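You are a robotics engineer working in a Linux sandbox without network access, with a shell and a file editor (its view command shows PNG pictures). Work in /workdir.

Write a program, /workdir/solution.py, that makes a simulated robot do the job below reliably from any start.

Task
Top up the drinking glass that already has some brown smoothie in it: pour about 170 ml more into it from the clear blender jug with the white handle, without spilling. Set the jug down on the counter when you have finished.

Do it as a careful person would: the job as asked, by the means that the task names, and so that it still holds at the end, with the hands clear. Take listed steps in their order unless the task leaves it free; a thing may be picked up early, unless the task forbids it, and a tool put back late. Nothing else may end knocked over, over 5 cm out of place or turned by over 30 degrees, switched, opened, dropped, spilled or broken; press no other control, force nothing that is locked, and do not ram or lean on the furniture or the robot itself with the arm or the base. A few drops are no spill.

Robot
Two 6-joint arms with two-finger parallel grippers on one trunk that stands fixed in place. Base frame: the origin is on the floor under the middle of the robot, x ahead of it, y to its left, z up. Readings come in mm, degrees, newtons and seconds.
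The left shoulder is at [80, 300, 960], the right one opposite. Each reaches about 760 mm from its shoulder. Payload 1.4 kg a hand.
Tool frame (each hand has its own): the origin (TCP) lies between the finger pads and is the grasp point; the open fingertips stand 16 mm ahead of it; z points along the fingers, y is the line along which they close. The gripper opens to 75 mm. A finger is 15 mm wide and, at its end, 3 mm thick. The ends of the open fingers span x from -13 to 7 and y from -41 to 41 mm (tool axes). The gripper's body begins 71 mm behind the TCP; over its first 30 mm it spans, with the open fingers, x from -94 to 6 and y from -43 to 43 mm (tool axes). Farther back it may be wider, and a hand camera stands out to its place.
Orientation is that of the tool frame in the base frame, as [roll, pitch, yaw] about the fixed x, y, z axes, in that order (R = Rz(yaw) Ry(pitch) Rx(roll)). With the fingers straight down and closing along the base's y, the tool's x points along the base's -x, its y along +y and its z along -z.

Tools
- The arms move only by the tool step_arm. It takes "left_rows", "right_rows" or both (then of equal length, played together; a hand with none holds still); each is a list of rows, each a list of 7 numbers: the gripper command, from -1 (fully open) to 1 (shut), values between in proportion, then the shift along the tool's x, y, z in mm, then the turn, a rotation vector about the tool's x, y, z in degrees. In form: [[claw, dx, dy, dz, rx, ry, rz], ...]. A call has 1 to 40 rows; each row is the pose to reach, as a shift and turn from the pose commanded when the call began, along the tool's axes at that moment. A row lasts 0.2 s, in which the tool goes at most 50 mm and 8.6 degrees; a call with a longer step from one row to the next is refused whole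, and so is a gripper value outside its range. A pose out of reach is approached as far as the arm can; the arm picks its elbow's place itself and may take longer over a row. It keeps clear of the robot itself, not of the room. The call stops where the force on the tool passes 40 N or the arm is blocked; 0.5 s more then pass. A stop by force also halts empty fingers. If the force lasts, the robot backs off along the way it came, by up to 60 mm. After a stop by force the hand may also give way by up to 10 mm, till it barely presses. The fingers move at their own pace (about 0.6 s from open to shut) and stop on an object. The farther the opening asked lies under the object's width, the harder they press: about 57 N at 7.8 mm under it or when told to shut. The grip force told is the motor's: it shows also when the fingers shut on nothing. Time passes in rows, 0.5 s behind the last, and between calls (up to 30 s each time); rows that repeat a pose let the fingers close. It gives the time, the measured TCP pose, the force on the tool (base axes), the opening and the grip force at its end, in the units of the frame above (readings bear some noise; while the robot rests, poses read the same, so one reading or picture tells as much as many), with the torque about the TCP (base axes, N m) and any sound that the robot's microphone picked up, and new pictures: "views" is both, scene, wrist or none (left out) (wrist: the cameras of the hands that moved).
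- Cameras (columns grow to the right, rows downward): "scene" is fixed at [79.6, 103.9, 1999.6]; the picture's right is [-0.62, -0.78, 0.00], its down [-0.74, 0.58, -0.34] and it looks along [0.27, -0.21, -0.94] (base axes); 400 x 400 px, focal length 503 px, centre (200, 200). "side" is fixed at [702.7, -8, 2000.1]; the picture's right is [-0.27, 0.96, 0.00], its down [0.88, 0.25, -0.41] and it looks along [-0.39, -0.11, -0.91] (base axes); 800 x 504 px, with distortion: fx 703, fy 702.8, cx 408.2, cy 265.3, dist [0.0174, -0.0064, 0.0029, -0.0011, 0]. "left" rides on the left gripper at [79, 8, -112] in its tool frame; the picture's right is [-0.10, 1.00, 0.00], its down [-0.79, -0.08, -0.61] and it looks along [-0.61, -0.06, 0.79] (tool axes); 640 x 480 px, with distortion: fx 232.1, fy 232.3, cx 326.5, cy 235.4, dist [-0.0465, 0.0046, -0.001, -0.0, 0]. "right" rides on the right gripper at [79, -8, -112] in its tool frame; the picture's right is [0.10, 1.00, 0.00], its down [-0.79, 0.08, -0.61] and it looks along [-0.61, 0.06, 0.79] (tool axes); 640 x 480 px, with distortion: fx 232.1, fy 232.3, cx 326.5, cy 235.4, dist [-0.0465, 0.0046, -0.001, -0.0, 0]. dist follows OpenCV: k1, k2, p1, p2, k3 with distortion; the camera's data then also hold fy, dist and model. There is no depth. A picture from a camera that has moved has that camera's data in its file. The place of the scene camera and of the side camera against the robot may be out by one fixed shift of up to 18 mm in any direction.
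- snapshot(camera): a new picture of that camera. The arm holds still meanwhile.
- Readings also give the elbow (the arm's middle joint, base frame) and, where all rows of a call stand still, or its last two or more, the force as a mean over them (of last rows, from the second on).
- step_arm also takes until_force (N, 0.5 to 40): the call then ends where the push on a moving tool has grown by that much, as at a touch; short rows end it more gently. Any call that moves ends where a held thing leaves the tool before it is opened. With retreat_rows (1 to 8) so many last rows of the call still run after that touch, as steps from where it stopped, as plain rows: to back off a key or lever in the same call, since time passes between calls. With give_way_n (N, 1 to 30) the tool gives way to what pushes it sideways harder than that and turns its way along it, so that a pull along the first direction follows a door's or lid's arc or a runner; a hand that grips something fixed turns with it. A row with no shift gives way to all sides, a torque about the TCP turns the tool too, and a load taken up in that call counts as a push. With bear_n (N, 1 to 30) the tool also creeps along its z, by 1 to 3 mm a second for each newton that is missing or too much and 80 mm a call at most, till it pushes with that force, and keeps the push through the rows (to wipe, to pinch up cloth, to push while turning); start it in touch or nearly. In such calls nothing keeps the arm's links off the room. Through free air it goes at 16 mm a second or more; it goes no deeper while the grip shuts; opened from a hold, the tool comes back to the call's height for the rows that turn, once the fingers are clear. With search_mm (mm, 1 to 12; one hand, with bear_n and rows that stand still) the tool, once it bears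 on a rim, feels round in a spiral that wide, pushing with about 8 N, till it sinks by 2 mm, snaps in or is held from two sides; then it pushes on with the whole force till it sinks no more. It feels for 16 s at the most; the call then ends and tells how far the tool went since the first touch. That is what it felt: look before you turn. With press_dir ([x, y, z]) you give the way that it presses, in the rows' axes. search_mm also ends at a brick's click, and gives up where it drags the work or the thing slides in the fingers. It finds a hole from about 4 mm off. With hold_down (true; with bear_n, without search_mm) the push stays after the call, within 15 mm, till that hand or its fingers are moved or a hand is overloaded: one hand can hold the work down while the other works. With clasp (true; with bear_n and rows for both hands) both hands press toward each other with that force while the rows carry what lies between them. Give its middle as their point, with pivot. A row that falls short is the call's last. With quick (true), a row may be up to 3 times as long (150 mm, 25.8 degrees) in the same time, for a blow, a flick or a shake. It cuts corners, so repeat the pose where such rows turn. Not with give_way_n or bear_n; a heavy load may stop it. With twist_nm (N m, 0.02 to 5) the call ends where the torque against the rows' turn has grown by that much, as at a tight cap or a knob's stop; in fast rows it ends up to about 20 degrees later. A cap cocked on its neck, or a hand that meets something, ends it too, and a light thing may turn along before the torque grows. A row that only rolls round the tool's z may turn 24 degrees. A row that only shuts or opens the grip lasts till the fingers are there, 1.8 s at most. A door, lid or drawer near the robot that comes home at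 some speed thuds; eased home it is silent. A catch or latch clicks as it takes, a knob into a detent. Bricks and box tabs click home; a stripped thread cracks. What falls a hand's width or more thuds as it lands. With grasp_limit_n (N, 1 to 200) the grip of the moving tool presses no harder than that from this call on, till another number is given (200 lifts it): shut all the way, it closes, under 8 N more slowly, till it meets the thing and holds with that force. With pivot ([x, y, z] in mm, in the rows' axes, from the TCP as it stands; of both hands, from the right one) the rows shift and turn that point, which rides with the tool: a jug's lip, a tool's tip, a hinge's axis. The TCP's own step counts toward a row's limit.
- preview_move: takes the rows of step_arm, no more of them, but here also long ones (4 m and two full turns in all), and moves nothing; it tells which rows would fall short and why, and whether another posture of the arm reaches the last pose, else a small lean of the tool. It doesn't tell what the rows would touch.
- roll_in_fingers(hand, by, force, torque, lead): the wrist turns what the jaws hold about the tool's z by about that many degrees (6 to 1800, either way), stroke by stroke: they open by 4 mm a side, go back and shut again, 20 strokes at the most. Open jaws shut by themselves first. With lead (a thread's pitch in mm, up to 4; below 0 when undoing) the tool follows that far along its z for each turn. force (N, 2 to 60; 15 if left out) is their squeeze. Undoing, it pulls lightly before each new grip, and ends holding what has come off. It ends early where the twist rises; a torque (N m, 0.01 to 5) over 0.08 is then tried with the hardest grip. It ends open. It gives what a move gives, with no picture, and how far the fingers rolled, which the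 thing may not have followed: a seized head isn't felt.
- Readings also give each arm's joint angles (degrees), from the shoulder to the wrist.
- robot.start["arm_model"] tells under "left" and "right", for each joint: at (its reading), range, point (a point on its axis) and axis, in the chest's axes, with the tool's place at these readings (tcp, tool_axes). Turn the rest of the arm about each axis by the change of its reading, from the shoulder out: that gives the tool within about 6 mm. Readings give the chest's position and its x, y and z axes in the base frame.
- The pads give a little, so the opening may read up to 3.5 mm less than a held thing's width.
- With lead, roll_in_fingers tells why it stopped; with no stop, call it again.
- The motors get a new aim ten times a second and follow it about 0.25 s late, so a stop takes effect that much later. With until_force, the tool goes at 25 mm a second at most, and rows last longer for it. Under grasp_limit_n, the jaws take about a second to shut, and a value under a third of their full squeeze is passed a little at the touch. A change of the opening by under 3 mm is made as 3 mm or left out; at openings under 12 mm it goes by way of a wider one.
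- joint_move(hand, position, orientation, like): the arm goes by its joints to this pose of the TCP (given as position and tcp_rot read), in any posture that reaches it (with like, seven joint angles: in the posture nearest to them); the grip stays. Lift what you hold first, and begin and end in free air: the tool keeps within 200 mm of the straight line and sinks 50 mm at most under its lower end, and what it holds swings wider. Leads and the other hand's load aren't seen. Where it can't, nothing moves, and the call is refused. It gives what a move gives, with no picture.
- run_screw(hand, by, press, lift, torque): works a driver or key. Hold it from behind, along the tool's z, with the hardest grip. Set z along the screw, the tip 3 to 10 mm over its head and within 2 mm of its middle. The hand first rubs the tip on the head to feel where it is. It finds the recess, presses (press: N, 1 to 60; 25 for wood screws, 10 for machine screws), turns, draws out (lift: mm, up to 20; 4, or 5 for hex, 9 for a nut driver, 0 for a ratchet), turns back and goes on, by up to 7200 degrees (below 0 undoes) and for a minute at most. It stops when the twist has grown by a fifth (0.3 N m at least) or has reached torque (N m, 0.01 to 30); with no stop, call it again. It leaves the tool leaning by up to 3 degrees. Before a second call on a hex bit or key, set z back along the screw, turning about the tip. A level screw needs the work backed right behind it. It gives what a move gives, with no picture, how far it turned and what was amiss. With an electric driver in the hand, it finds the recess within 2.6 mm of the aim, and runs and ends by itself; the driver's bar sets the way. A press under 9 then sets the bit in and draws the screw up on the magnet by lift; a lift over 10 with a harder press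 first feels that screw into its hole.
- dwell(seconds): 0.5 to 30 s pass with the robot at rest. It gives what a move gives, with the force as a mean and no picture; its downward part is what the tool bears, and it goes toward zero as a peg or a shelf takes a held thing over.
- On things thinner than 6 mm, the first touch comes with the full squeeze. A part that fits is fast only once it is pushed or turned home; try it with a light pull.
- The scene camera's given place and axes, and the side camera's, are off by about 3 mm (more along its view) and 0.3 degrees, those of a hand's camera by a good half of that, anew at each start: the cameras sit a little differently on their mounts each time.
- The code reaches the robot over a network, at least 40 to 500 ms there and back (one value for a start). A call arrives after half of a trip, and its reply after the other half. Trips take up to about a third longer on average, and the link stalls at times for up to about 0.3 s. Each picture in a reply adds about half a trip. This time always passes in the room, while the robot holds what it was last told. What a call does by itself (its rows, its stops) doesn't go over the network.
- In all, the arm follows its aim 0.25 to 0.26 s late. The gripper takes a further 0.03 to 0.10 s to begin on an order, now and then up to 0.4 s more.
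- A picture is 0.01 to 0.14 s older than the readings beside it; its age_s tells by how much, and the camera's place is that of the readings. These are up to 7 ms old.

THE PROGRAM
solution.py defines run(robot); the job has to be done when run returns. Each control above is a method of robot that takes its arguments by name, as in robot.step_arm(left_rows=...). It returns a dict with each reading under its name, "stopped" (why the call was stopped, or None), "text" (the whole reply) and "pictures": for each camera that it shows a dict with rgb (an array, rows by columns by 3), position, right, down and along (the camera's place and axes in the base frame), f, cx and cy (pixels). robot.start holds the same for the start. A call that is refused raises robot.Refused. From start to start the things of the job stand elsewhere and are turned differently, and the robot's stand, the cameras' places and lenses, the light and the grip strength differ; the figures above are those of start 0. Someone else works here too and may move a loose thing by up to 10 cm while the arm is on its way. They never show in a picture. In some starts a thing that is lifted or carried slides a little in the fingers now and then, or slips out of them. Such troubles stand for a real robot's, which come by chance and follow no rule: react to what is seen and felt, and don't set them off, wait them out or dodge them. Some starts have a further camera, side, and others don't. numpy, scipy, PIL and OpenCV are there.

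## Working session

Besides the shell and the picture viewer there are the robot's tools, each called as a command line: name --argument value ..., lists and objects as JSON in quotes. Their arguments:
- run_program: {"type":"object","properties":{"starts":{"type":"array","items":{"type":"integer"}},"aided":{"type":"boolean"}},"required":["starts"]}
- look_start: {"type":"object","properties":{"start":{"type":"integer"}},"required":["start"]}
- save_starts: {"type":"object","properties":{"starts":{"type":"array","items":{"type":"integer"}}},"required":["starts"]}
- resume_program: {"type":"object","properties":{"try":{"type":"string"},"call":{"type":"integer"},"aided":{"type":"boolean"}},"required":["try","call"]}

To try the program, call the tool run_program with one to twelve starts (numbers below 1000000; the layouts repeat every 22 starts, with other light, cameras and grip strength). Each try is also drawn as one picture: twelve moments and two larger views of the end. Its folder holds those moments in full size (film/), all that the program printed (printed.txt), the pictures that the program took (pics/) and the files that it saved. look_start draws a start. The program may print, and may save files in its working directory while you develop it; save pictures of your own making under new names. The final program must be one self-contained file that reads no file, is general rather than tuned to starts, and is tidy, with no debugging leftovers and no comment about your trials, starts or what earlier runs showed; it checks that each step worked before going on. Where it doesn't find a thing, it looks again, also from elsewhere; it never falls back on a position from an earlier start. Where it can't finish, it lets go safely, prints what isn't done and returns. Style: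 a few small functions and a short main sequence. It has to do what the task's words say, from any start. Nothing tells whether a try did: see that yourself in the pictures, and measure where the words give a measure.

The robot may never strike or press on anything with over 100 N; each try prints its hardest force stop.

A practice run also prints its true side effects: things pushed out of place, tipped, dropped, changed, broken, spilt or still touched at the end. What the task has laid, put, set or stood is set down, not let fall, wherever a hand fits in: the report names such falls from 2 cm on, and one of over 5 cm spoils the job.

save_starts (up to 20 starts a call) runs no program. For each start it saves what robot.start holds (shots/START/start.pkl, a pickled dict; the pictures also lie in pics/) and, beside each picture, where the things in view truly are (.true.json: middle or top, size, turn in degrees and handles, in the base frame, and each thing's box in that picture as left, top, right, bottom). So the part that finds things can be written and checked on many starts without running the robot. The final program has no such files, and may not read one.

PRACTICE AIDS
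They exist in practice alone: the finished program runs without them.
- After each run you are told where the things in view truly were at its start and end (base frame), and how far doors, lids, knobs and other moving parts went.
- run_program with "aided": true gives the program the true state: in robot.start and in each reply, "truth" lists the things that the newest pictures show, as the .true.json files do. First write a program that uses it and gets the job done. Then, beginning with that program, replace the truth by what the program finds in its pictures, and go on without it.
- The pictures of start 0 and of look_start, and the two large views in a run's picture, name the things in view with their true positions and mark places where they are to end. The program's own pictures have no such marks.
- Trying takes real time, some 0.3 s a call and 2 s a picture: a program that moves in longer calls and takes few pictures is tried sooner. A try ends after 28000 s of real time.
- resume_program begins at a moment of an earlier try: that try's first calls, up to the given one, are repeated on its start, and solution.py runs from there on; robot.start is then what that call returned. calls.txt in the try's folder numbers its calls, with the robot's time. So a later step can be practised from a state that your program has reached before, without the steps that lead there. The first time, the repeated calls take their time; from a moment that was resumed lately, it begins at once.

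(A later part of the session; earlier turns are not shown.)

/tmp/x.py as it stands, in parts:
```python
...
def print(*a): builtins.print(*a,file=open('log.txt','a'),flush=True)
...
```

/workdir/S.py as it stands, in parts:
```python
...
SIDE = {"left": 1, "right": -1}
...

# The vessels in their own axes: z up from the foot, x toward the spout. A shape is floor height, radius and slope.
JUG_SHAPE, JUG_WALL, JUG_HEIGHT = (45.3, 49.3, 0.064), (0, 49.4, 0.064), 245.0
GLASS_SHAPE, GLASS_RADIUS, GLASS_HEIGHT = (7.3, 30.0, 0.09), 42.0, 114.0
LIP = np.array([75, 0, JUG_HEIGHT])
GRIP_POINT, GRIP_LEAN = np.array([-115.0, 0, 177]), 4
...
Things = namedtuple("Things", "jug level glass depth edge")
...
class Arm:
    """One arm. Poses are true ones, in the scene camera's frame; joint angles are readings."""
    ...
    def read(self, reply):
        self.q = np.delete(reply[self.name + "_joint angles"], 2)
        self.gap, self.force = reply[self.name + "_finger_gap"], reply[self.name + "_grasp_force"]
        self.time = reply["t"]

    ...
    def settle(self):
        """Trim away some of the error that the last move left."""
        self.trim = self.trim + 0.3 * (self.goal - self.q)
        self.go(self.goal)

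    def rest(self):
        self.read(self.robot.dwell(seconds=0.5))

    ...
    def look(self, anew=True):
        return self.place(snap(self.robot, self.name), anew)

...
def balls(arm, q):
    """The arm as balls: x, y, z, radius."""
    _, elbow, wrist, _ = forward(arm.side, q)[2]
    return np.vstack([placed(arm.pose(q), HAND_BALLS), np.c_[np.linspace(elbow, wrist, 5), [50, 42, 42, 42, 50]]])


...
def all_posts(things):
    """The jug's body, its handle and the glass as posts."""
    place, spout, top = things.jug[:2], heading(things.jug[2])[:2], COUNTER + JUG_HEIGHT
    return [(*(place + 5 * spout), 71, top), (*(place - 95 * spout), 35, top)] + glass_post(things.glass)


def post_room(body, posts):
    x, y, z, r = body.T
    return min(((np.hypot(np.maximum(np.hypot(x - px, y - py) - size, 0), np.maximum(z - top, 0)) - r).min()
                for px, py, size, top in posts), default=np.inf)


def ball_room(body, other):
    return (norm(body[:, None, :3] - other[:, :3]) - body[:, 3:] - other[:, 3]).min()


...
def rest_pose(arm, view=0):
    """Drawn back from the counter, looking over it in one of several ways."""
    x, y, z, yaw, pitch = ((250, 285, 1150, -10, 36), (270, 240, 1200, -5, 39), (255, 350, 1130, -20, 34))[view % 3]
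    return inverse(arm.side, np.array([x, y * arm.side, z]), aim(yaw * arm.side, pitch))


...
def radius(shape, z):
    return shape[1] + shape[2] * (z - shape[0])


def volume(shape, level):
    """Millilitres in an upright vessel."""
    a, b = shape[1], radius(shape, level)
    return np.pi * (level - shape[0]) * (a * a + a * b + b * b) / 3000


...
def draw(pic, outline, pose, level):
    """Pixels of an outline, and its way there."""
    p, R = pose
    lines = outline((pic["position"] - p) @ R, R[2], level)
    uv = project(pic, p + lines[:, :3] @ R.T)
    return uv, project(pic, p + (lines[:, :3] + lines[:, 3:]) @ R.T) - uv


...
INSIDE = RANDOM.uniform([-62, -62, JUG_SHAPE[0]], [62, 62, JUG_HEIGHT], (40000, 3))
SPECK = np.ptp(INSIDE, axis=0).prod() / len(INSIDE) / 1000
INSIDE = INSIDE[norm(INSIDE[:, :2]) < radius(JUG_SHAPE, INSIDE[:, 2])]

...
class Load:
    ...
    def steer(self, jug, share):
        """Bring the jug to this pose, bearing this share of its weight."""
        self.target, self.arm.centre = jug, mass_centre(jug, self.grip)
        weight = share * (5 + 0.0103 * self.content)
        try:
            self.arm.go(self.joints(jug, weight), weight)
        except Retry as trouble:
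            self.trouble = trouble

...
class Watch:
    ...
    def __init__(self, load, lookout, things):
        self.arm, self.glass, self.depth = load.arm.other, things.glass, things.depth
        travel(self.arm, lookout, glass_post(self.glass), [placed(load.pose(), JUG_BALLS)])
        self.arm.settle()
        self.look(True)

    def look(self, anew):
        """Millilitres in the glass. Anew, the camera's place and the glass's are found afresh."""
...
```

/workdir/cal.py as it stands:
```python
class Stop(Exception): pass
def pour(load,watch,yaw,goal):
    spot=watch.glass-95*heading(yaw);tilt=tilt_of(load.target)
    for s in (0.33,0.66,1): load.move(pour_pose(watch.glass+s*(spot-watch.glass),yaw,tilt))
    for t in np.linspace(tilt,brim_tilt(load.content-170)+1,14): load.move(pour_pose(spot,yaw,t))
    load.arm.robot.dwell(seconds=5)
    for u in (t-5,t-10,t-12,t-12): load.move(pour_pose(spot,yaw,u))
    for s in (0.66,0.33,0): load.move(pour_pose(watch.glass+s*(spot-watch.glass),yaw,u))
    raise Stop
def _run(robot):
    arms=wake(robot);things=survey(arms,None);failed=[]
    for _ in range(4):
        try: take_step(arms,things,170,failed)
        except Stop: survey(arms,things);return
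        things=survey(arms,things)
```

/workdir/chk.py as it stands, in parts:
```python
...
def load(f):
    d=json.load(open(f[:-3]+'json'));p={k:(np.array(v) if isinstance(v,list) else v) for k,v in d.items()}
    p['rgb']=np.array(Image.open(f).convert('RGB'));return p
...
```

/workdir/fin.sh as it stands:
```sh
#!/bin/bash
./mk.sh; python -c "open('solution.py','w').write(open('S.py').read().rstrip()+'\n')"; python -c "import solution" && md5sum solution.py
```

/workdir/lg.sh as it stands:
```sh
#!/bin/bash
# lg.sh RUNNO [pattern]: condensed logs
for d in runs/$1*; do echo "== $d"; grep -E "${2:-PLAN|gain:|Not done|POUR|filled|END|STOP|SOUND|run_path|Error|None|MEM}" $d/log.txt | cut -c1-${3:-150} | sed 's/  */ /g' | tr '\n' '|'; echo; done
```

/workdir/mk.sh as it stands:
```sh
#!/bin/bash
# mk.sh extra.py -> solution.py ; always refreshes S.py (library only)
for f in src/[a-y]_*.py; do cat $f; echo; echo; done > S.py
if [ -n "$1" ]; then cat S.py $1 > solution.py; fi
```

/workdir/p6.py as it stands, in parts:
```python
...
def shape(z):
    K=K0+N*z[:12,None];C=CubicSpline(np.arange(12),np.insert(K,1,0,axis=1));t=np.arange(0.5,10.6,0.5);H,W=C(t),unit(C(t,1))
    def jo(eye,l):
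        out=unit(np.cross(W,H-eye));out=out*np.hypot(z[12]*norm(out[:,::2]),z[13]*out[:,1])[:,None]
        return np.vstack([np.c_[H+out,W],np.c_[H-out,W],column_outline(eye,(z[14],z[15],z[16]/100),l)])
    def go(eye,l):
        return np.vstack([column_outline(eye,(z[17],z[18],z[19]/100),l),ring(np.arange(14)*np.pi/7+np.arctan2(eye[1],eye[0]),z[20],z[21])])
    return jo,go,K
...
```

View /workdir/v/a.png

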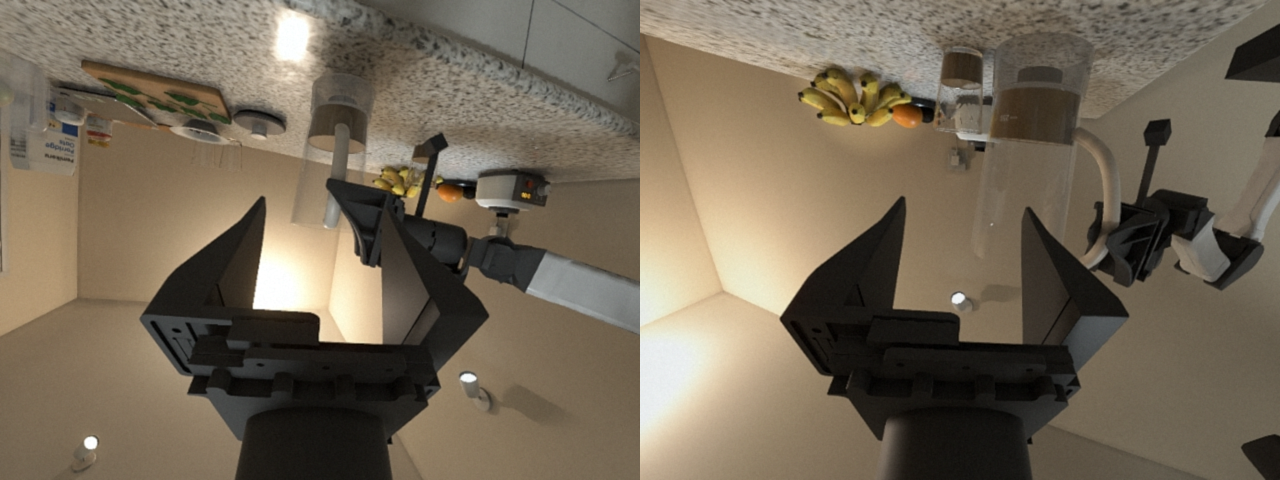

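```bash
cd /workdir && sed -n 112,128p runs/057_start368724/calls.txt | tr '\n' ';'; python - <<'E'
import pickle,numpy as np,cv2
import S
from S import *
np.set_printoptions(precision=1,suppress=True,linewidth=200)
F,P=pickle.load(open('runs/057_start368724/rec.pkl','rb'))
ims=[]
for f in F:
    if f['outline']=='glass_outline' and 105<f['t']<130 and len(f['pics'])==1:
        p=dict(P[f['pics'][0]]);print(f['t'],f['start'][0][0],f['result'][0][0],f['result'][1:],p['placed'],p['position'],f['glass'])
        im=cv2.imdecode(p['rgb'],1)[...,::-1].copy()
        for pose,lev,c in ((f['start'][0],f['start'][1],(0,255,0)),(f['result'][0],f['result'][1],(0,0,255))):
            for u in draw(p,glass_outline,pose,lev)[0]: cv2.circle(im,tuple(int(x) for x in u),1,c,-1)
        ims.append(im)
cv2.imwrite('v/a.png',np.hstack(ims[-2:]))
E
```

```text
112 112.1 s snapshot;113 116.1 s joint_move;114 117.3 s joint_move;115 118.5 s joint_move;116 119.8 s joint_move;117 120.9 s dwell;118 121.1 s snapshot;119 121.4 s snapshot;120 121.6 s snapshot;121 122.7 s joint_move;122 123.9 s dwell;123 124.0 s snapshot;124 124.3 s snapshot;125 124.5 s snapshot;126 125.7 s joint_move;127 126.9 s dwell;128 127.0 s snapshot;109.5 [676.6  76.1 940. ] [674.1  77.4 940.3] (np.float64(40.982930491629475), np.float64(0.36066346391992266)) True [ 530.7 -326.9 1106.6] [685.  74. 940.]
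109.5 [674.1  77.4 940.3] [675.5  76.9 940.2] (np.float64(44.33009084836316), np.float64(0.056422680479369075)) True [ 530.7 -326.9 1106.6] [685.  74. 940.]
```

View /workdir/v/a.png

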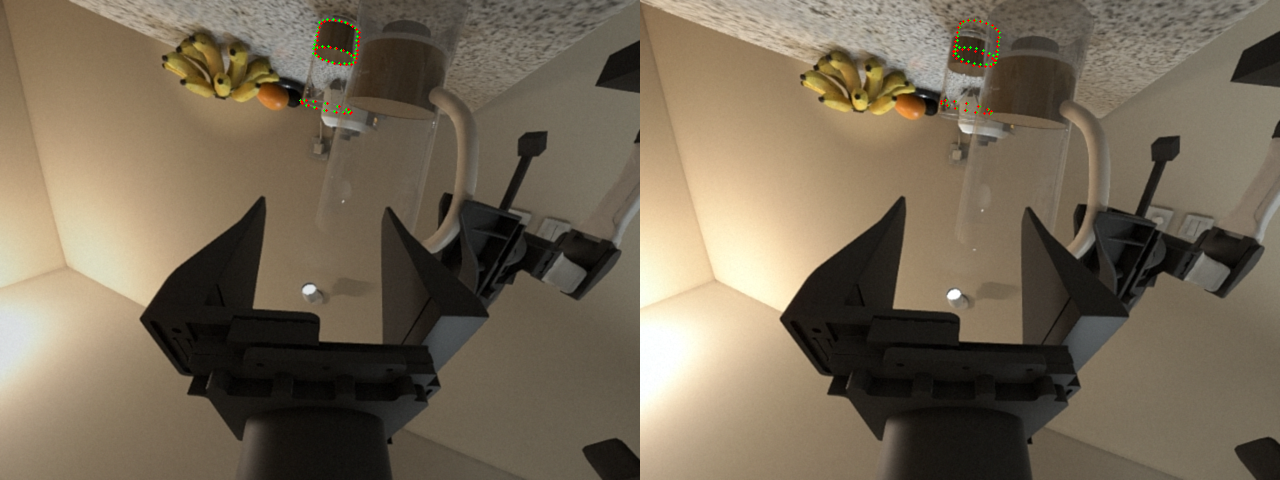

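```bash
cd /workdir && cp -r src src_bak10 && python - <<'E'
def sub(f,a,b):
    s=open(f).read(); assert s.count(a)==1,(f,a,s.count(a)); open(f,'w').write(s.replace(a,b))
sub('src/a_base.py','''# The vessels in their own axes: z up from the foot, x toward the spout. A shape is floor height, radius and slope.
''','''# The vessels in their own axes: z up from the foot, x toward the spout. A shape is floor height, radius and slope
# of the smoothie's outline; the room that it fills is narrower by INSET.
''')
sub('src/a_base.py','''GLASS_SHAPE, GLASS_RADIUS, GLASS_HEIGHT = (7.3, 30.0, 0.09), 42.0, 114.0
''','''GLASS_SHAPE, GLASS_RADIUS, GLASS_HEIGHT, INSET = (7.3, 30.0, 0.09), 42.0, 114.0, 0.9
''')
sub('src/e_see.py','a, b = shape[1], radius(shape, level)','a, b = shape[1] - INSET, radius(shape, level) - INSET')
sub('src/g_act.py','< radius(JUG_SHAPE, INSIDE[:, 2])]','< radius(JUG_SHAPE, INSIDE[:, 2]) - INSET]')
sub('src/g_act.py','0.0103 * self.content','0.0107 * self.content')
sub('src/g_act.py','''        self.arm.settle()
        self.look(True)
''','''        self.arm.settle()
        self.arm.rest()
        self.look(True)
''')
E
cat dbg.py cal.py > /tmp/x.py; ./mk.sh /tmp/x.py; python -c "
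from S import *
print(volume(GLASS_SHAPE,41.2),volume(GLASS_SHAPE,85)-volume(GLASS_SHAPE,41.2))
for a,b in((101,81.5),(109.5,90.4),(95.8,74.9)): print(volume(JUG_SHAPE,a)-volume(JUG_SHAPE,b))"
```

```text
99.9712184965761 160.38941174551496
161.4846072823533
161.6210288075884
170.54322395934128
```

run_program --starts '[386364,306485,792479,679156,380878,87374]' --aided true

```text
start 386364: the program ran to its end; ended at 270 s after 354 calls; force stops 0; side effects: spilled 146 ml or g; something was spilt; picture: runs/059_start386364/film.png
truly, at the start (base frame, mm): blender jug middle [451.0, -132.0, 1063.0], turned 111.0 degrees; patterned glass middle [437.0, 62.0, 997.0], turned 128.0 degrees; top left drawer middle [574.0, 445.0, 813.0], slid to 0.0 (shut 0.0, open 475.0); pulse button middle [603.0, 540.0, 986.0], slid to -0.0 (shut 0.0, open 4.0); blender speed dial middle [597.0, 600.0, 993.0], turned to 0.0 degrees (shut 0.0, open 135.0); spinach leaf middle [643.0, -413.0, 960.0], turned -101.0 degrees; spinach leaf middle [656.0, -536.0, 958.0], turned -124.0 degrees
truly, at the end (base frame, mm): blender jug middle [390.0, -144.0, 1063.0], turned 42.0 degrees; patterned glass middle [437.0, 62.0, 997.0], turned 128.0 degrees
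truly, parts that move: top left drawer slides from 0 (shut) to 475 (open) mm: 0 at the start, 0 to 0 on the way, 0 at the end; pulse button slides from 0 (shut) to 4 (open) mm: -0 at the start, -0 to -0 on the way, -0 at the end; blender speed dial turns from 0 (shut) to 135 (open) degrees: 0 at the start, 0 to 0 on the way, 0 at the end

start 306485: the program ran to its end; ended at 155 s after 226 calls; force stops 0; side effects: spilled 168 ml or g; something was spilt; picture: runs/059_start306485/film.png
truly, at the start (base frame, mm): blender jug middle [521.0, -297.0, 1063.0], turned 124.0 degrees; patterned glass middle [547.0, 56.0, 997.0], turned -136.0 degrees; top left drawer middle [624.0, 395.0, 813.0], slid to 0.0 (shut 0.0, open 475.0); pulse button middle [653.0, 490.0, 986.0], slid to -0.0 (shut 0.0, open 4.0); blender speed dial middle [647.0, 550.0, 993.0], turned to 0.0 degrees (shut 0.0, open 135.0)
truly, at the end (base frame, mm): blender jug middle [527.0, -303.0, 1063.0], turned 125.0 degrees; patterned glass middle [547.0, 56.0, 997.0], turned -136.0 degrees
truly, parts that move: top left drawer slides from 0 (shut) to 475 (open) mm: 0 at the start, 0 to 0 on the way, 0 at the end; pulse button slides from 0 (shut) to 4 (open) mm: -0 at the start, -0 to -0 on the way, -0 at the end; blender speed dial turns from 0 (shut) to 135 (open) degrees: 0 at the start, 0 to 0 on the way, 0 at the end

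start 792479: the program ran to its end; ended at 144 s after 210 calls; force stops 0; side effects: spilled 172 ml or g; something was spilt; picture: runs/059_start792479/film.png
truly, at the start (base frame, mm): blender jug middle [554.0, -248.0, 1063.0], turned 96.0 degrees; patterned glass middle [562.0, 20.0, 997.0], turned 63.0 degrees; top left drawer middle [674.0, 395.0, 813.0], slid to 0.0 (shut 0.0, open 475.0); right counter cupboard door middle [477.0, -429.0, 530.0], turned to 0.0 degrees (shut 0.0, open 108.0); second left drawer middle [674.0, 395.0, 662.0], slid to 0.0 (shut 0.0, open 475.0)
truly, at the end (base frame, mm): blender jug middle [563.0, -250.0, 1063.0], turned 96.0 degrees; patterned glass middle [562.0, 20.0, 997.0], turned 63.0 degrees
truly, parts that move: top left drawer slides from 0 (shut) to 475 (open) mm: 0 at the start, 0 to 0 on the way, 0 at the end; right counter cupboard door turns from 0 (shut) to 108 (open) degrees: 0 at the start, 0 to 0 on the way, 0 at the end; second left drawer slides from 0 (shut) to 475 (open) mm: 0 at the start, 0 to 0 on the way, 0 at the end

start 679156: the program ran to its end; ended at 147 s after 222 calls; force stops 0; side effects: spilled 181 ml or g; something was spilt; picture: runs/059_start679156/film.png
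truly, at the start (base frame, mm): blender jug middle [511.0, -63.0, 1063.0], turned -2.0 degrees; patterned glass middle [672.0, 222.0, 997.0], turned 171.0 degrees; top left drawer middle [624.0, 495.0, 813.0], slid to 0.0 (shut 0.0, open 475.0)
truly, at the end (base frame, mm): blender jug middle [500.0, -58.0, 1063.0], turned -1.0 degrees; patterned glass middle [672.0, 222.0, 997.0], turned 171.0 degrees
truly, parts that move: top left drawer slides from 0 (shut) to 475 (open) mm: 0 at the start, 0 to 0 on the way, 0 at the end

start 380878: the program ran to its end; ended at 180 s after 270 calls; force stops 0; side effects: spilled 163 ml or g; something was spilt; picture: runs/059_start380878/film.png
truly, at the start (base frame, mm): blender jug middle [594.0, -164.0, 1063.0], turned -105.0 degrees; patterned glass middle [587.0, 124.0, 997.0], turned -7.0 degrees; top left drawer middle [624.0, 445.0, 813.0], slid to 0.0 (shut 0.0, open 475.0); pulse button middle [653.0, 540.0, 986.0], slid to -0.0 (shut 0.0, open 4.0)
truly, at the end (base frame, mm): blender jug middle [600.0, -164.0, 1063.0], turned -103.0 degrees; patterned glass middle [587.0, 124.0, 997.0], turned -7.0 degrees
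truly, parts that move: top left drawer slides from 0 (shut) to 475 (open) mm: 0 at the start, 0 to 0 on the way, 0 at the end; pulse button slides from 0 (shut) to 4 (open) mm: -0 at the start, -0 to -0 on the way, -0 at the end; blender speed dial turns from 0 (shut) to 135 (open) degrees: 0 at the start, 0 to 0 on the way, 0 at the end; drive coupling turns from 0 (shut) to 360 (open) degrees: 0 at the start, 0 to 0 on the way, 0 at the end

start 87374: the program ran to its end; ended at 158 s after 243 calls; force stops 0; side effects: spilled 189 ml or g; something was spilt; picture: runs/059_start87374/film.png
truly, at the start (base frame, mm): blender jug middle [615.0, -85.0, 1063.0], turned 15.0 degrees; patterned glass middle [547.0, 169.0, 997.0], turned 123.0 degrees; top left drawer middle [624.0, 445.0, 813.0], slid to 0.0 (shut 0.0, open 475.0); pulse button middle [653.0, 540.0, 986.0], slid to -0.0 (shut 0.0, open 4.0)
truly, at the end (base frame, mm): blender jug middle [607.0, -81.0, 1063.0], turned 19.0 degrees; patterned glass middle [547.0, 169.0, 997.0], turned 123.0 degrees
truly, parts that move: top left drawer slides from 0 (shut) to 475 (open) mm: 0 at the start, 0 to 0 on the way, 0 at the end; pulse button slides from 0 (shut) to 4 (open) mm: -0 at the start, -0 to -0 on the way, -0 at the end
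```

```bash
cd /workdir && ./fin.sh; ./lg.sh 059 "END|gain:|PLAN" 130; grep -vE " lip " runs/059_start386364/log.txt | cut -c1-170 | sed 's/  */ /g' | head -60
```

```text
21bf5f32e52d0123bcbd9ebbae8b7a4a  solution.py
== runs/059_start306485
PLAN R+ p10 s0 POUR 80 (2.09) |END 153.8 glass +-0 jug -163|
== runs/059_start380878
PLAN R- p-12 s0 POUR 0 (3.69) |END 179.3 glass +-4 jug -157|
== runs/059_start386364
PLAN R+ p10 s0 POUR 90 (2.17) |Looking again: the jug is not to be seen in the fingers|PLAN L+ p10 s0 POUR 20 (2.62) |Looking again: the left arm did not get there: it found no way there; nothing moved|PLAN L+ p3 s0 POUR 10 (2.75) |END 269.2 glass +-3 jug -136|
== runs/059_start679156
PLAN L+ p10 s0 POUR 40 (3.04) |END 146.1 glass +-4 jug -171|
== runs/059_start792479
PLAN R+ p10 s0 POUR 80 (2.00) |END 143.1 glass +-1 jug -160|
== runs/059_start87374
PLAN L+ p10 s0 POUR 30 (3.08) |END 157.2 glass +-1 jug -186|
5 find 3 [0.52, 0.52, 0.37] 0.47 [ 450. -107.7 110.6] 104.9 [443.4 63.8] 41.7 true yaw 111.0 tilt 0 [451.0, -132.0, 1063.0] [437. 62. 940.]
PLAN R+ p10 s0 POUR 90 (2.17) 
12 inspect [0.37, 0.37, 0.3, 0.22, 0.25, 0.47]
26 reach [0.57, 0.57, 0.57, 0.53, 0.53, 0.53] [ 447.8 -109.6 941.9] true yaw 111.0 tilt 0 [451.0, -132.0, 1063.0]
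32 check [0.25] gap 17.6 [ 0.2 -0.9 7.3] [ 4.2 -2.5 -3.9] err [-0.6 1.8 -0.1] [-0. -1. -0.3] 4
35 check [0.25] gap 17.6 [ 0.2 -0.5 8.4] [ 4.6 -3.1 -4. ] err [ 0. 2.1 -0.2] [ 0.1 -1.4 -0.5] 1
38 check [0.24] gap 17.6 [ 0.6 -1.6 6.6] [ 5.8 -2.2 -3.1] err [-0. 3. 1.9] [ 0.2 -1.5 -0.9] 2
41 check [0.26] gap 17.4 [-0.1 -1.7 7. ] [ 6.4 -1.4 -1.6] err [-0.8 0.3 1.4] [-0.2 -0.9 0.3] 2
53 sight None [35, 0.17, 0.18, 0.18] true yaw 60.0 tilt 26 [457.0, -134.0, 1084.0]
58 check [35, 0.27, 0.27, 0.27] gap 16.5 [ 0.4 -0.4 11.6] [ 28.5 10.4 -32.3] err [-0.7 -2.8 0.9] [ 0. -0.2 -0.9] 26
66 check [0.23] gap 16.5 [ 0.5 -0.5 17.2] [ 28.5 10.8 -33.6] err [-1. -4.8 -4.6] [ 0.1 -0.2 -2.2] 26
68 check [0.23] gap 16.5 [ 1. -0.2 14. ] [ 30.7 11.6 -33.2] err [-8.4 -5.3 -0.6] [ 2. 1.2 -1.9] 26
74 check [0.3] gap 16.8 [ 1.7 1.1 14.6] [ 8.7 2. -33.2] err [-4.5 -3.6 -4.9] [ 0.4 -0.4 -1.6] 5
Looking again: the jug is not to be seen in the fingers
83 find 3 [0.53, 0.53, 0.53] 0.47 [ 411.6 -149. 56.5] 106.0 [443.4 63.7] 41.7 true yaw 56.0 tilt 0 [393.0, -171.0, 1063.0] [437. 62. 940.]
PLAN L+ p10 s0 POUR 20 (2.62) 
94 inspect [0.41, 0.41, 0.41, 0.27, 0.26, 0.48]
Looking again: the left arm did not get there: it found no way there; nothing moved
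108 find 3 [0.35, 0.24, 0.23] 0.47 [ 417.3 -130. 41.2] 105.6 [443.4 63.5] 41.7 true yaw 41.0 tilt 0 [394.0, -148.0, 1063.0] [437. 62. 940.]
PLAN L+ p3 s0 POUR 10 (2.75) 
118 inspect [0.36, 0.36, 0.26, 0.25, 0.24, 0.46]
132 reach [0.59, 0.59, 0.58, 0.5, 0.5, 0.49] [ 424.7 -140.6 941.9] true yaw 41.0 tilt 0 [394.0, -148.0, 1063.0]
138 check [0.25] gap 16.2 [-0.7 1.9 6.2] [4.8 2.3 1.5] err [-5.7 -4.6 -0.4] [ 0.5 1.8 -0.1] 1
141 check [0.27] gap 16.2 [-1. -0. 7.9] [2.7 0.9 2.4] err [-1.6 -3.9 0.5] [-1.3 0.5 0.8] 2
145 check [0.28] gap 16.2 [ 0.9 -0. 8.1] [3.8 0.7 1.7] err [-4.6 0.9 -0.3] [1.4 0.1 0.1] 1
147 check [0.26] gap 16.2 [-0.5 -0.8 7. ] [4.1 1.5 1.4] err [-5.4 -1.4 -0.2] [ 0.6 0.8 -0.4] 0
150 check [0.26] gap 16.2 [-0.7 -3. 3.9] [3.4 2.7 0.9] err [-4.7 -6.5 0.6] [-1.8 1.6 -0.3] 1
153 check [0.27] gap 16.2 [ 0.1 -3.6 3.7] [3.7 3.2 0.6] err [-5.9 -1.9 -0.3] [ 0.1 1.3 -1.2] 1
156 check [0.26] gap 16.2 [-0.5 -2.4 2.4] [3.5 3.6 1.2] err [-5.5 -0.6 0.4] [ 0.7 0.9 -0.8] 2
158 check [0.27] gap 16.2 [-0.6 -1.5 0.6] [2.2 3.6 2.2] err [-5.5 -2.4 0.1] [-0.3 0.6 -0.2] 1
217 check [0.21] gap 15.7 [ 2.7 -6.7 3.8] [ 6. -0.8 -2.6] err [ 0. -1. 2.4] [-0.1 -0.2 -1.5] 59
220 check [0.19, 0.23, 0.19] gap 15.7 [ 2. -7. 0.6] [ 5.8 1. -2.5] err [-4.5 -1.9 5.5] [ 0.3 1.2 -1.4] 50
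223 check [0.28] gap 15.7 [ 2.6 -5. 4.6] [ 5.7 -1.3 -1.5] err [0.7 1.6 0.6] [ 1.2 -1.5 -0.4] 39
225 check [0.3] gap 15.7 [ 0.6 -7.4 3.1] [ 5.2 0.8 -1.7] err [-3. -3.8 1.2] [-1.5 0. -0.1] 32
228 check [0.32] gap 15.7 [-0.2 -7.4 2.1] [ 5.9 2.4 -0.9] err [-8. 3.2 1.8] [1.2 1.1 0.2] 20
231 check [0.28, 0.31, 0.28] gap 15.7 [-0.7 -4.9 2.9] [ 8.5 2.9 -0.6] err [-6.9 6.7 1.2] [2.2 0.7 1.9] 10
236 check [0.27, 0.26, 0.26] gap 15.7 [-1.1 -5.2 11.1] [ 7.6 0.6 -0.6] err [ 2.2 3.5 -1.3] [ 1.1 -2.5 1.4] 1
239 check [0.21, 0.26, 0.27] gap 15.7 [ 0.2 -4.9 6.5] [ 8.4 2.6 -1.9] err [-6.4 -1.7 -0.2] [0.4 1. 0.2] 2
241 check [0.26] gap 15.7 [-0.9 -5.3 6.5] [ 8.9 3.2 -2.8] err [-7.1 -3.3 -1.4] [ 0. 1.8 -0.2] 2
244 check [0.23, 0.22, 0.28] gap 15.7 [ 0.3 -4.3 9.2] [ 8.9 1.6 -2.9] err [-4.1 -3.4 -0.5] [-0. 0.6 -0.2] 2
247 check [0.29] gap 15.7 [ 0.2 -4.4 8.1] [ 9.2 2.2 -3.7] err [-6.7 -3.3 -2.1] [ 1.1 2. -1.1] 1
250 check [0.23, 0.21, 0.27] gap 15.7 [ 0.7 -3.2 9.8] [ 8.7 1.4 -3.3] err [-3.7 -4.6 -1.5] [ 0.6 1.1 -0.9] 2
253 check [0.23] gap 15.7 [ 0.5 -1.5 15.6] [ 9.2 -0.7 -3.7] err [ 2.3 -0.5 -3.8] [ 0.7 -0.7 -0.7] 1
259 check [0.3] gap 15.7 [ 1.8 -2.2 7.1] [ 8. -0.4 -2.7] err [-5.2 -5.1 -2.2] [0.4 0.8 0.1] 0
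269 find 3 [0.36, 0.36, 0.24] 0.49 [ 412.7 -127.1 42.3] 88.7 [443.2 63.4] 40.7 true yaw 42.0 tilt 0 [390.0, -144.0, 1063.0] [437. 62. 940.]
END 269.2 glass +-3 jug -136
MEM 257
```

```bash
cd /workdir && awk '$1>83 && $1<109' runs/059_start386364/moves.txt | cut -c1-150 | sed 's/  */ /g'; awk '$2>90 && $2<109' runs/059_start386364/calls.txt | tr '\n' ';'; ls runs/059_start386364/film
```

```text
90.2 l goal [ 16 -36 79 63 92 -3] q-goal [ 0.8 0.4 -0.2 -0.2 1.2 0.1] err [2.3 0.1 0.8] w 0.0 gap 75.0 0.0 
91.3 l goal [ 35 -29 55 60 105 2] q-goal [ 2.2 0.3 -0.2 -0.6 2.8 -1.2] err [1.7 0.7 2.7] w 0.0 gap 75.0 0.1 
92.4 l goal [ 55 -3 53 57 108 10] q-goal [-0.4 1.6 0.3 -0.3 -0.7 0.1] err [ 6.7 -8.3 -10.2] w 0.0 gap 75.0 0.0 
93.5 l goal [ 75 22 51 53 111 19] q-goal [ 0.2 1.7 -0.2 -0.2 -0. 0.1] err [ 0.4 -6.7 -11.5] w 0.0 gap 75.0 0.0 
98.2 l goal [ 77 19 67 25 122 16] q-goal [-0. 0.5 -0.3 0.4 -0. 0.1] err [ 0.3 -0.9 -3.8] w 0.0 gap 47.0 0.1 
99.2 l goal [ 80 16 84 -3 133 14] q-goal [-0. 0.5 -0.2 0.4 -0.2 -0. ] err [-0.1 -1.5 -4.8] w 0.0 gap 47.0 0.0 
100.0 l goal [ 80 16 84 -3 133 14] q-goal [-0.1 0.5 -0.2 0.4 0.1 0.1] err [ 1.3 -0.5 -4.6] w 0.0 gap 47.0 0.1 
100.9 l goal [ 80 16 84 -3 133 14] q-goal [-0.1 0. 0. 0. -0.2 -0. ] err [ 0.6 0. -0.6] w 0.0 gap 47.0 0.1 
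102.1 l goal [ 79 18 83 -5 132 13] q-goal [ 0.1 -0.3 -0.2 0.4 0.1 0.1] err [-0.9 1.2 2.8] w 0.0 gap 47.0 0.1 
103.0 l goal [ 78 19 82 -6 132 13] q-goal [ 0. -0.2 -0. 0. -0. 0.1] err [-0.5 0.3 1.6] w 0.0 gap 47.0 0.0 
103.0 l goal [ 78 19 82 -6 132 13] q-goal [0. 0. 0. 0. 0. 0.] err [0. 0. 0.] w 0.0 gap 47.0 0.0 
103.0 l goal [ 78 19 82 -6 132 13] q-goal [0. 0. 0. 0. 0. 0.] err [0. 0. 0.] w 0.0 gap 47.0 0.0 
103.0 l goal [ 78 19 82 -6 132 13] q-goal [0. 0. 0. 0. 0. 0.] err [0. 0. 0.] w 0.0 gap 47.0 0.0 
104.2 l goal [ 62 -3 74 14 121 7] q-goal [-0.1 -2.1 -1.4 -0.4 0.1 -0.2] err [-6.6 15. 27.1] w 0.0 gap 47.0 0.1 
105.3 l goal [ 46 -26 66 33 110 1] q-goal [ 0.3 -1.8 -1.1 -0.8 0.9 -0.6] err [-12.5 15.6 16.5] w 0.0 gap 47.0 0.0 
106.4 l goal [ 22 -34 84 50 95 -3] q-goal [-0.7 -0.4 0.3 0.2 -1.5 0.2] err [-2.2 -1. -1.2] w 0.0 gap 47.0 0.1 
107.5 l goal [ -3 -43 103 66 80 -8] q-goal [-0.7 -0.6 0.2 0.3 -1.4 -0.5] err [-2.9 -1.6 0.2] w 0.0 gap 47.0 0.0 
101 90.2 s joint_move;102 91.3 s joint_move;103 92.4 s joint_move;104 93.5 s joint_move;105 93.6 s snapshot;106 94.0 s snapshot;107 94.6 s snapshot;108 97.2 s step_arm;109 98.2 s joint_move;110 99.2 s joint_move;111 100.0 s joint_move;112 100.9 s joint_move;113 101.0 s snapshot;114 102.1 s joint_move;115 103.0 s joint_move;116 104.2 s joint_move;117 105.3 s joint_move;118 106.4 s joint_move;119 107.5 s joint_move;120 107.6 s snapshot;121 108.0 s snapshot;122 108.6 s snapshot;00_0s.png
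01_32s.png
02_53s.png
03_84s.png
04_125s.png
05_156s.png
06_179s.png
07_218s.png
08_228s.png
09_242s.png
10_250s.png
11_270s.png
```

View /workdir/runs/059_start386364/film.png

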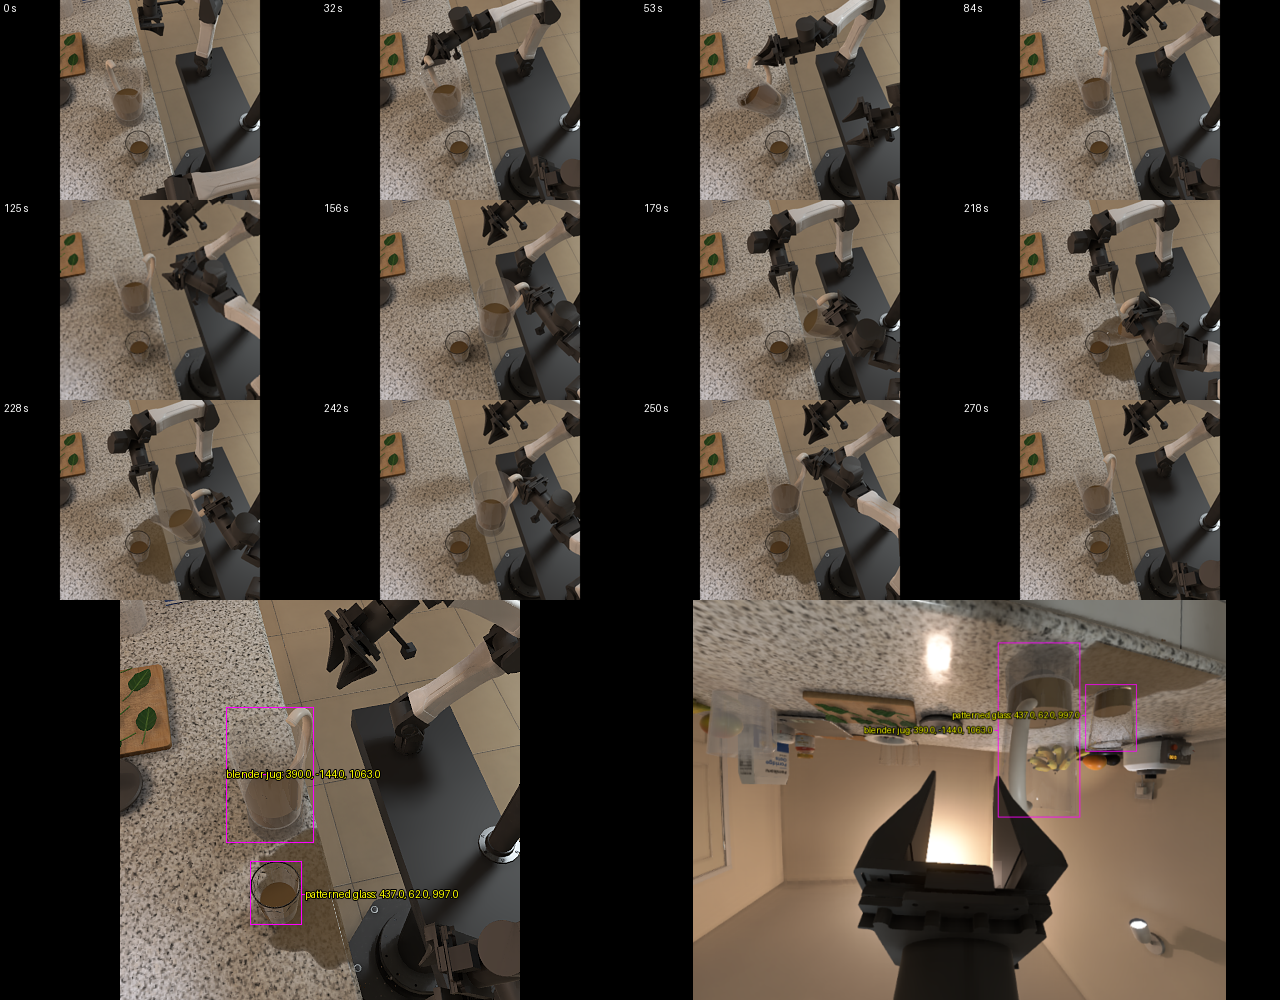

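```bash
cd /workdir && python - <<'E'
import pickle,numpy as np
from S import *
np.set_printoptions(precision=1,suppress=True,linewidth=200)
A=[]
for n in('left','right'):
    a=Arm.__new__(Arm);a.name=n;a.side=SIDE[n];a.model=np.zeros(12);a.q=a.goal=rest_pose(a);A.append(a)
L,Rr=A
t=Things(np.array([411.6,-149,56.5]),106,np.array([443.4,63.7,940]),41,330)
posts=all_posts(t)
way=np.array([[75,22,51,53,111,19],[77,19,67,25,122,16],[80,16,84,-3,133,14],[79,18,83,-5,132,13],[78,19,82,-6,132,13],[62,-3,74,14,121,7],[46,-26,66,33,110,1],[22,-34,84,50,95,-3],[-3,-43,103,66,80,-8]],float)
for a,b in zip(way,way[1:]):
    for q in np.linspace(a,b,5)[:-1]:
        B=balls(L,q);print(q,L.pose(q)[0],[round(post_room(B,[p])) for p in posts],[round(ball_room(B,balls(Rr,rest_pose(Rr,v)))) for v in range(3)])
E
ls runs/059_start386364/pics | grep -E "^(09|10|11|12)" | grep png | tr '\n' ' '
```

```text
[ 75.  22.  51.  53. 111.  19.] [ 234.3 -171.8 1162.4] [69, 74, 248] [27, 2, 91]
[ 75.5  21.2  55.   46.  113.8  18.2] [ 241.1 -183.2 1163.5] [63, 63, 253] [14, -5, 78]
[ 76.   20.5  59.   39.  116.5  17.5] [ 247.1 -192.8 1164.9] [59, 53, 257] [3, -11, 68]
[ 76.5  19.8  63.   32.  119.2  16.8] [ 252.4 -200.6 1166.3] [56, 45, 260] [-5, -15, 60]
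[ 77.  19.  67.  25. 122.  16.] [ 256.8 -206.5 1167.7] [54, 39, 261] [-11, -17, 54]
[ 77.8  18.2  71.2  18.  124.8  15.5] [ 258.1 -211.3 1167.1] [54, 37, 263] [-15, -18, 49]
[ 78.5  17.5  75.5  11.  127.5  15. ] [ 258.7 -214.2 1166.1] [55, 36, 263] [-17, -16, 46]
[ 79.2  16.8  79.8   4.  130.2  14.5] [ 258.6 -215.1 1164.9] [56, 37, 263] [-17, -12, 45]
[ 80.  16.  84.  -3. 133.  14.] [ 257.9 -214.1 1163.2] [57, 38, 261] [-16, -5, 46]
[ 79.8  16.5  83.8  -3.5 132.8  13.8] [ 260.2 -216.1 1162.2] [55, 35, 261] [-16, -7, 44]
[ 79.5  17.   83.5  -4.  132.5  13.5] [ 262.6 -218.2 1161.3] [54, 32, 260] [-15, -9, 42]
[ 79.2  17.5  83.2  -4.5 132.2  13.2] [ 265.  -220.2 1160.3] [52, 29, 260] [-18, -11, 41]
[ 79.  18.  83.  -5. 132.  13.] [ 267.4 -222.2 1159.2] [51, 26, 260] [-20, -12, 39]
[ 78.8  18.2  82.8  -5.2 132.   13. ] [ 269.9 -222.6 1159.8] [49, 24, 259] [-20, -13, 40]
[ 78.5  18.5  82.5  -5.5 132.   13. ] [ 272.5 -223.  1160.3] [47, 22, 258] [-21, -15, 40]
[ 78.2  18.8  82.2  -5.8 132.   13. ] [ 275.  -223.4 1160.8] [45, 19, 257] [-21, -15, 40]
[ 78.  19.  82.  -6. 132.  13.] [ 277.6 -223.8 1161.3] [42, 17, 256] [-21, -16, 41]
[ 74.   13.5  80.   -1.  129.2  11.5] [ 302.4 -188.2 1209.5] [17, 30, 246] [32, -32, 94]
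[ 70.    8.   78.    4.  126.5  10. ] [ 321.3 -146.7 1255. ] [54, 74, 239] [77, 24, 144]
[ 66.    2.5  76.    9.  123.8   8.5] [ 333.6 -100.6 1297.3] [98, 127, 231] [133, 67, 199]
[ 62.  -3.  74.  14. 121.   7.] [ 338.4  -51.  1335.7] [144, 184, 236] [188, 119, 256]
[ 58.   -8.8  72.   18.8 118.2   5.5] [ 334.5    2.2 1372.4] [187, 246, 254] [245, 174, 306]
[ 54.  -14.5  70.   23.5 115.5   4. ] [ 322.3   56.1 1403.7] [237, 306, 280] [300, 230, 342]
[ 50.  -20.2  68.   28.2 112.8   2.5] [ 301.8  109.2 1429.4] [290, 364, 313] [353, 284, 377]
[ 46. -26.  66.  33. 110.   1.] [ 273.4  159.8 1448.9] [343, 419, 348] [402, 335, 408]
[ 40.  -28.   70.5  37.2 106.2   0. ] [ 285.3  171.7 1412.5] [325, 401, 333] [398, 333, 419]
[ 34.  -30.   75.   41.5 102.5  -1. ] [ 293.8  186.6 1374.8] [306, 391, 324] [400, 338, 429]
[ 28.  -32.   79.5  45.8  98.8  -2. ] [ 298.1  203.7 1336.2] [295, 387, 303] [407, 350, 432]
[ 22. -34.  84.  50.  95.  -3.] [ 297.8  222.  1297.5] [293, 391, 274] [417, 363, 434]
[ 15.8 -36.2  88.8  54.   91.2  -4.2] [ 292.5  241.6 1259.4] [300, 401, 251] [430, 379, 437]
[  9.5 -38.5  93.5  58.   87.5  -5.5] [ 282.4  259.7 1222.1] [313, 415, 237] [444, 393, 438]
[  3.2 -40.8  98.2  62.   83.8  -6.8] [ 268.3  275.2 1186.1] [330, 430, 232] [455, 407, 426]
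096_left.png 097_scene.png 098_right.png 107_left.png 108_right.png 109_scene.png 115_left.png 116_right.png 117_scene.png 124_left.png 
```

```bash
cd /workdir && cat mc.py && python - <<'E'
import pickle
F,P=pickle.load(open('runs/059_start386364/rec.pkl','rb'))
last=None
for f in F:
    if 80<f['t']<120 and f['t']!=last: last=f['t'];print(f['t'],f['jug']['centre'],f['jug']['yaw'],f['jug']['tilt'])
E
sed -n 1,30p src/e_see.py >/dev/null
```

```text
import sys,time,json,glob,pickle
from S import *
import S
if len(sys.argv)>4: exec(open(sys.argv[4]).read(),S.__dict__)
np.set_printoptions(precision=0,suppress=True,linewidth=200)
def arms():
    A=[]
    for n in('left','right'):
        a=Arm.__new__(Arm);a.name=n;a.side=SIDE[n];a.model=np.zeros(12);a.q=a.goal=rest_pose(a);A.append(a)
    A[0].other,A[1].other=A[1],A[0];return A
L=[]
for n in range(22):
    T={}
    for f in glob.glob(f'shots/{n}/**/*.true.json',recursive=True):
        j=json.load(open(f));j=j['things'] if isinstance(j,dict) and 'things' in j else j
        for t in j: T[t['name']]=t
    j=T['blender jug'];L.append((np.r_[j['centre'][:2]+27*heading(j['yaw'])[:2],j['yaw']],np.r_[T['patterned glass']['centre'][:2],940.],T.get('top left drawer',{}).get('centre',[724])[0]-244))
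def case(mode,i):
    r=np.random.default_rng(i);j,g,e=L[i%22];j=j.copy();g=g.copy()
    while mode!='base':
        J,G=j.copy(),g.copy()
        if mode=='yaw': J[2]=r.uniform(-180,180);J[:2]+=r.uniform(-30,30,2);G[:2]+=r.uniform(-30,30,2)
        if mode=='noise': d=r.normal(0,6,2);J[:2]+=d+r.normal(0,3,2);G[:2]+=d+r.normal(0,2,2);J[2]+=r.normal(0,2)
        if mode=='moved': (J if r.random()<.5 else G)[:2]+=r.uniform(40,100)*heading(r.uniform(0,360))[:2]
        if J[0]>e+60 and G[0]>e+50 and post_room(placed(upright(*J),JUG_BALLS),glass_post(G))>20: j,g=J,G;break
    return Things(j,95,g,41,e)
if __name__=='__main__':
  A=arms();mode=sys.argv[1]
  for i in eval(sys.argv[2]):
    t=t0=case(mode,i);out=[];c=time.process_time()
    for k in range(6):
        try: s=S.next_step(A,t,[])
        except Retry: out.append('FAIL');break
        out.append(f"{s.arm.name[0]}{'P' if s.lookout is not None else 't'}{(s.yaw+180)%360-180:.0f}({s.cost:.1f})"+('' if s.place is None else str(s.place-t.jug[:2])))
        if s.lookout is not None: break
        t=t._replace(jug=np.r_[s.place,s.yaw]+(mode=='noise')*np.random.default_rng(i*7+k).normal(0,[10,10,5]))
    else: out.append('LOOP')
    print(i,t0.jug,t0.glass[:2],t0.edge,*out,f'{(time.process_time()-c)/len(out):.0f}s',flush=True,file=open(sys.argv[3],'a'))
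82.7 [393.0, -171.0, 1063.0] 56.0 0
93.5 [393.0, -171.0, 1063.0] 56.0 0
100.9 [393.0, -171.0, 1063.0] 56.0 0
107.5 [394.0, -148.0, 1063.0] 41.0 0
118.0 [394.0, -148.0, 1063.0] 41.0 0
```

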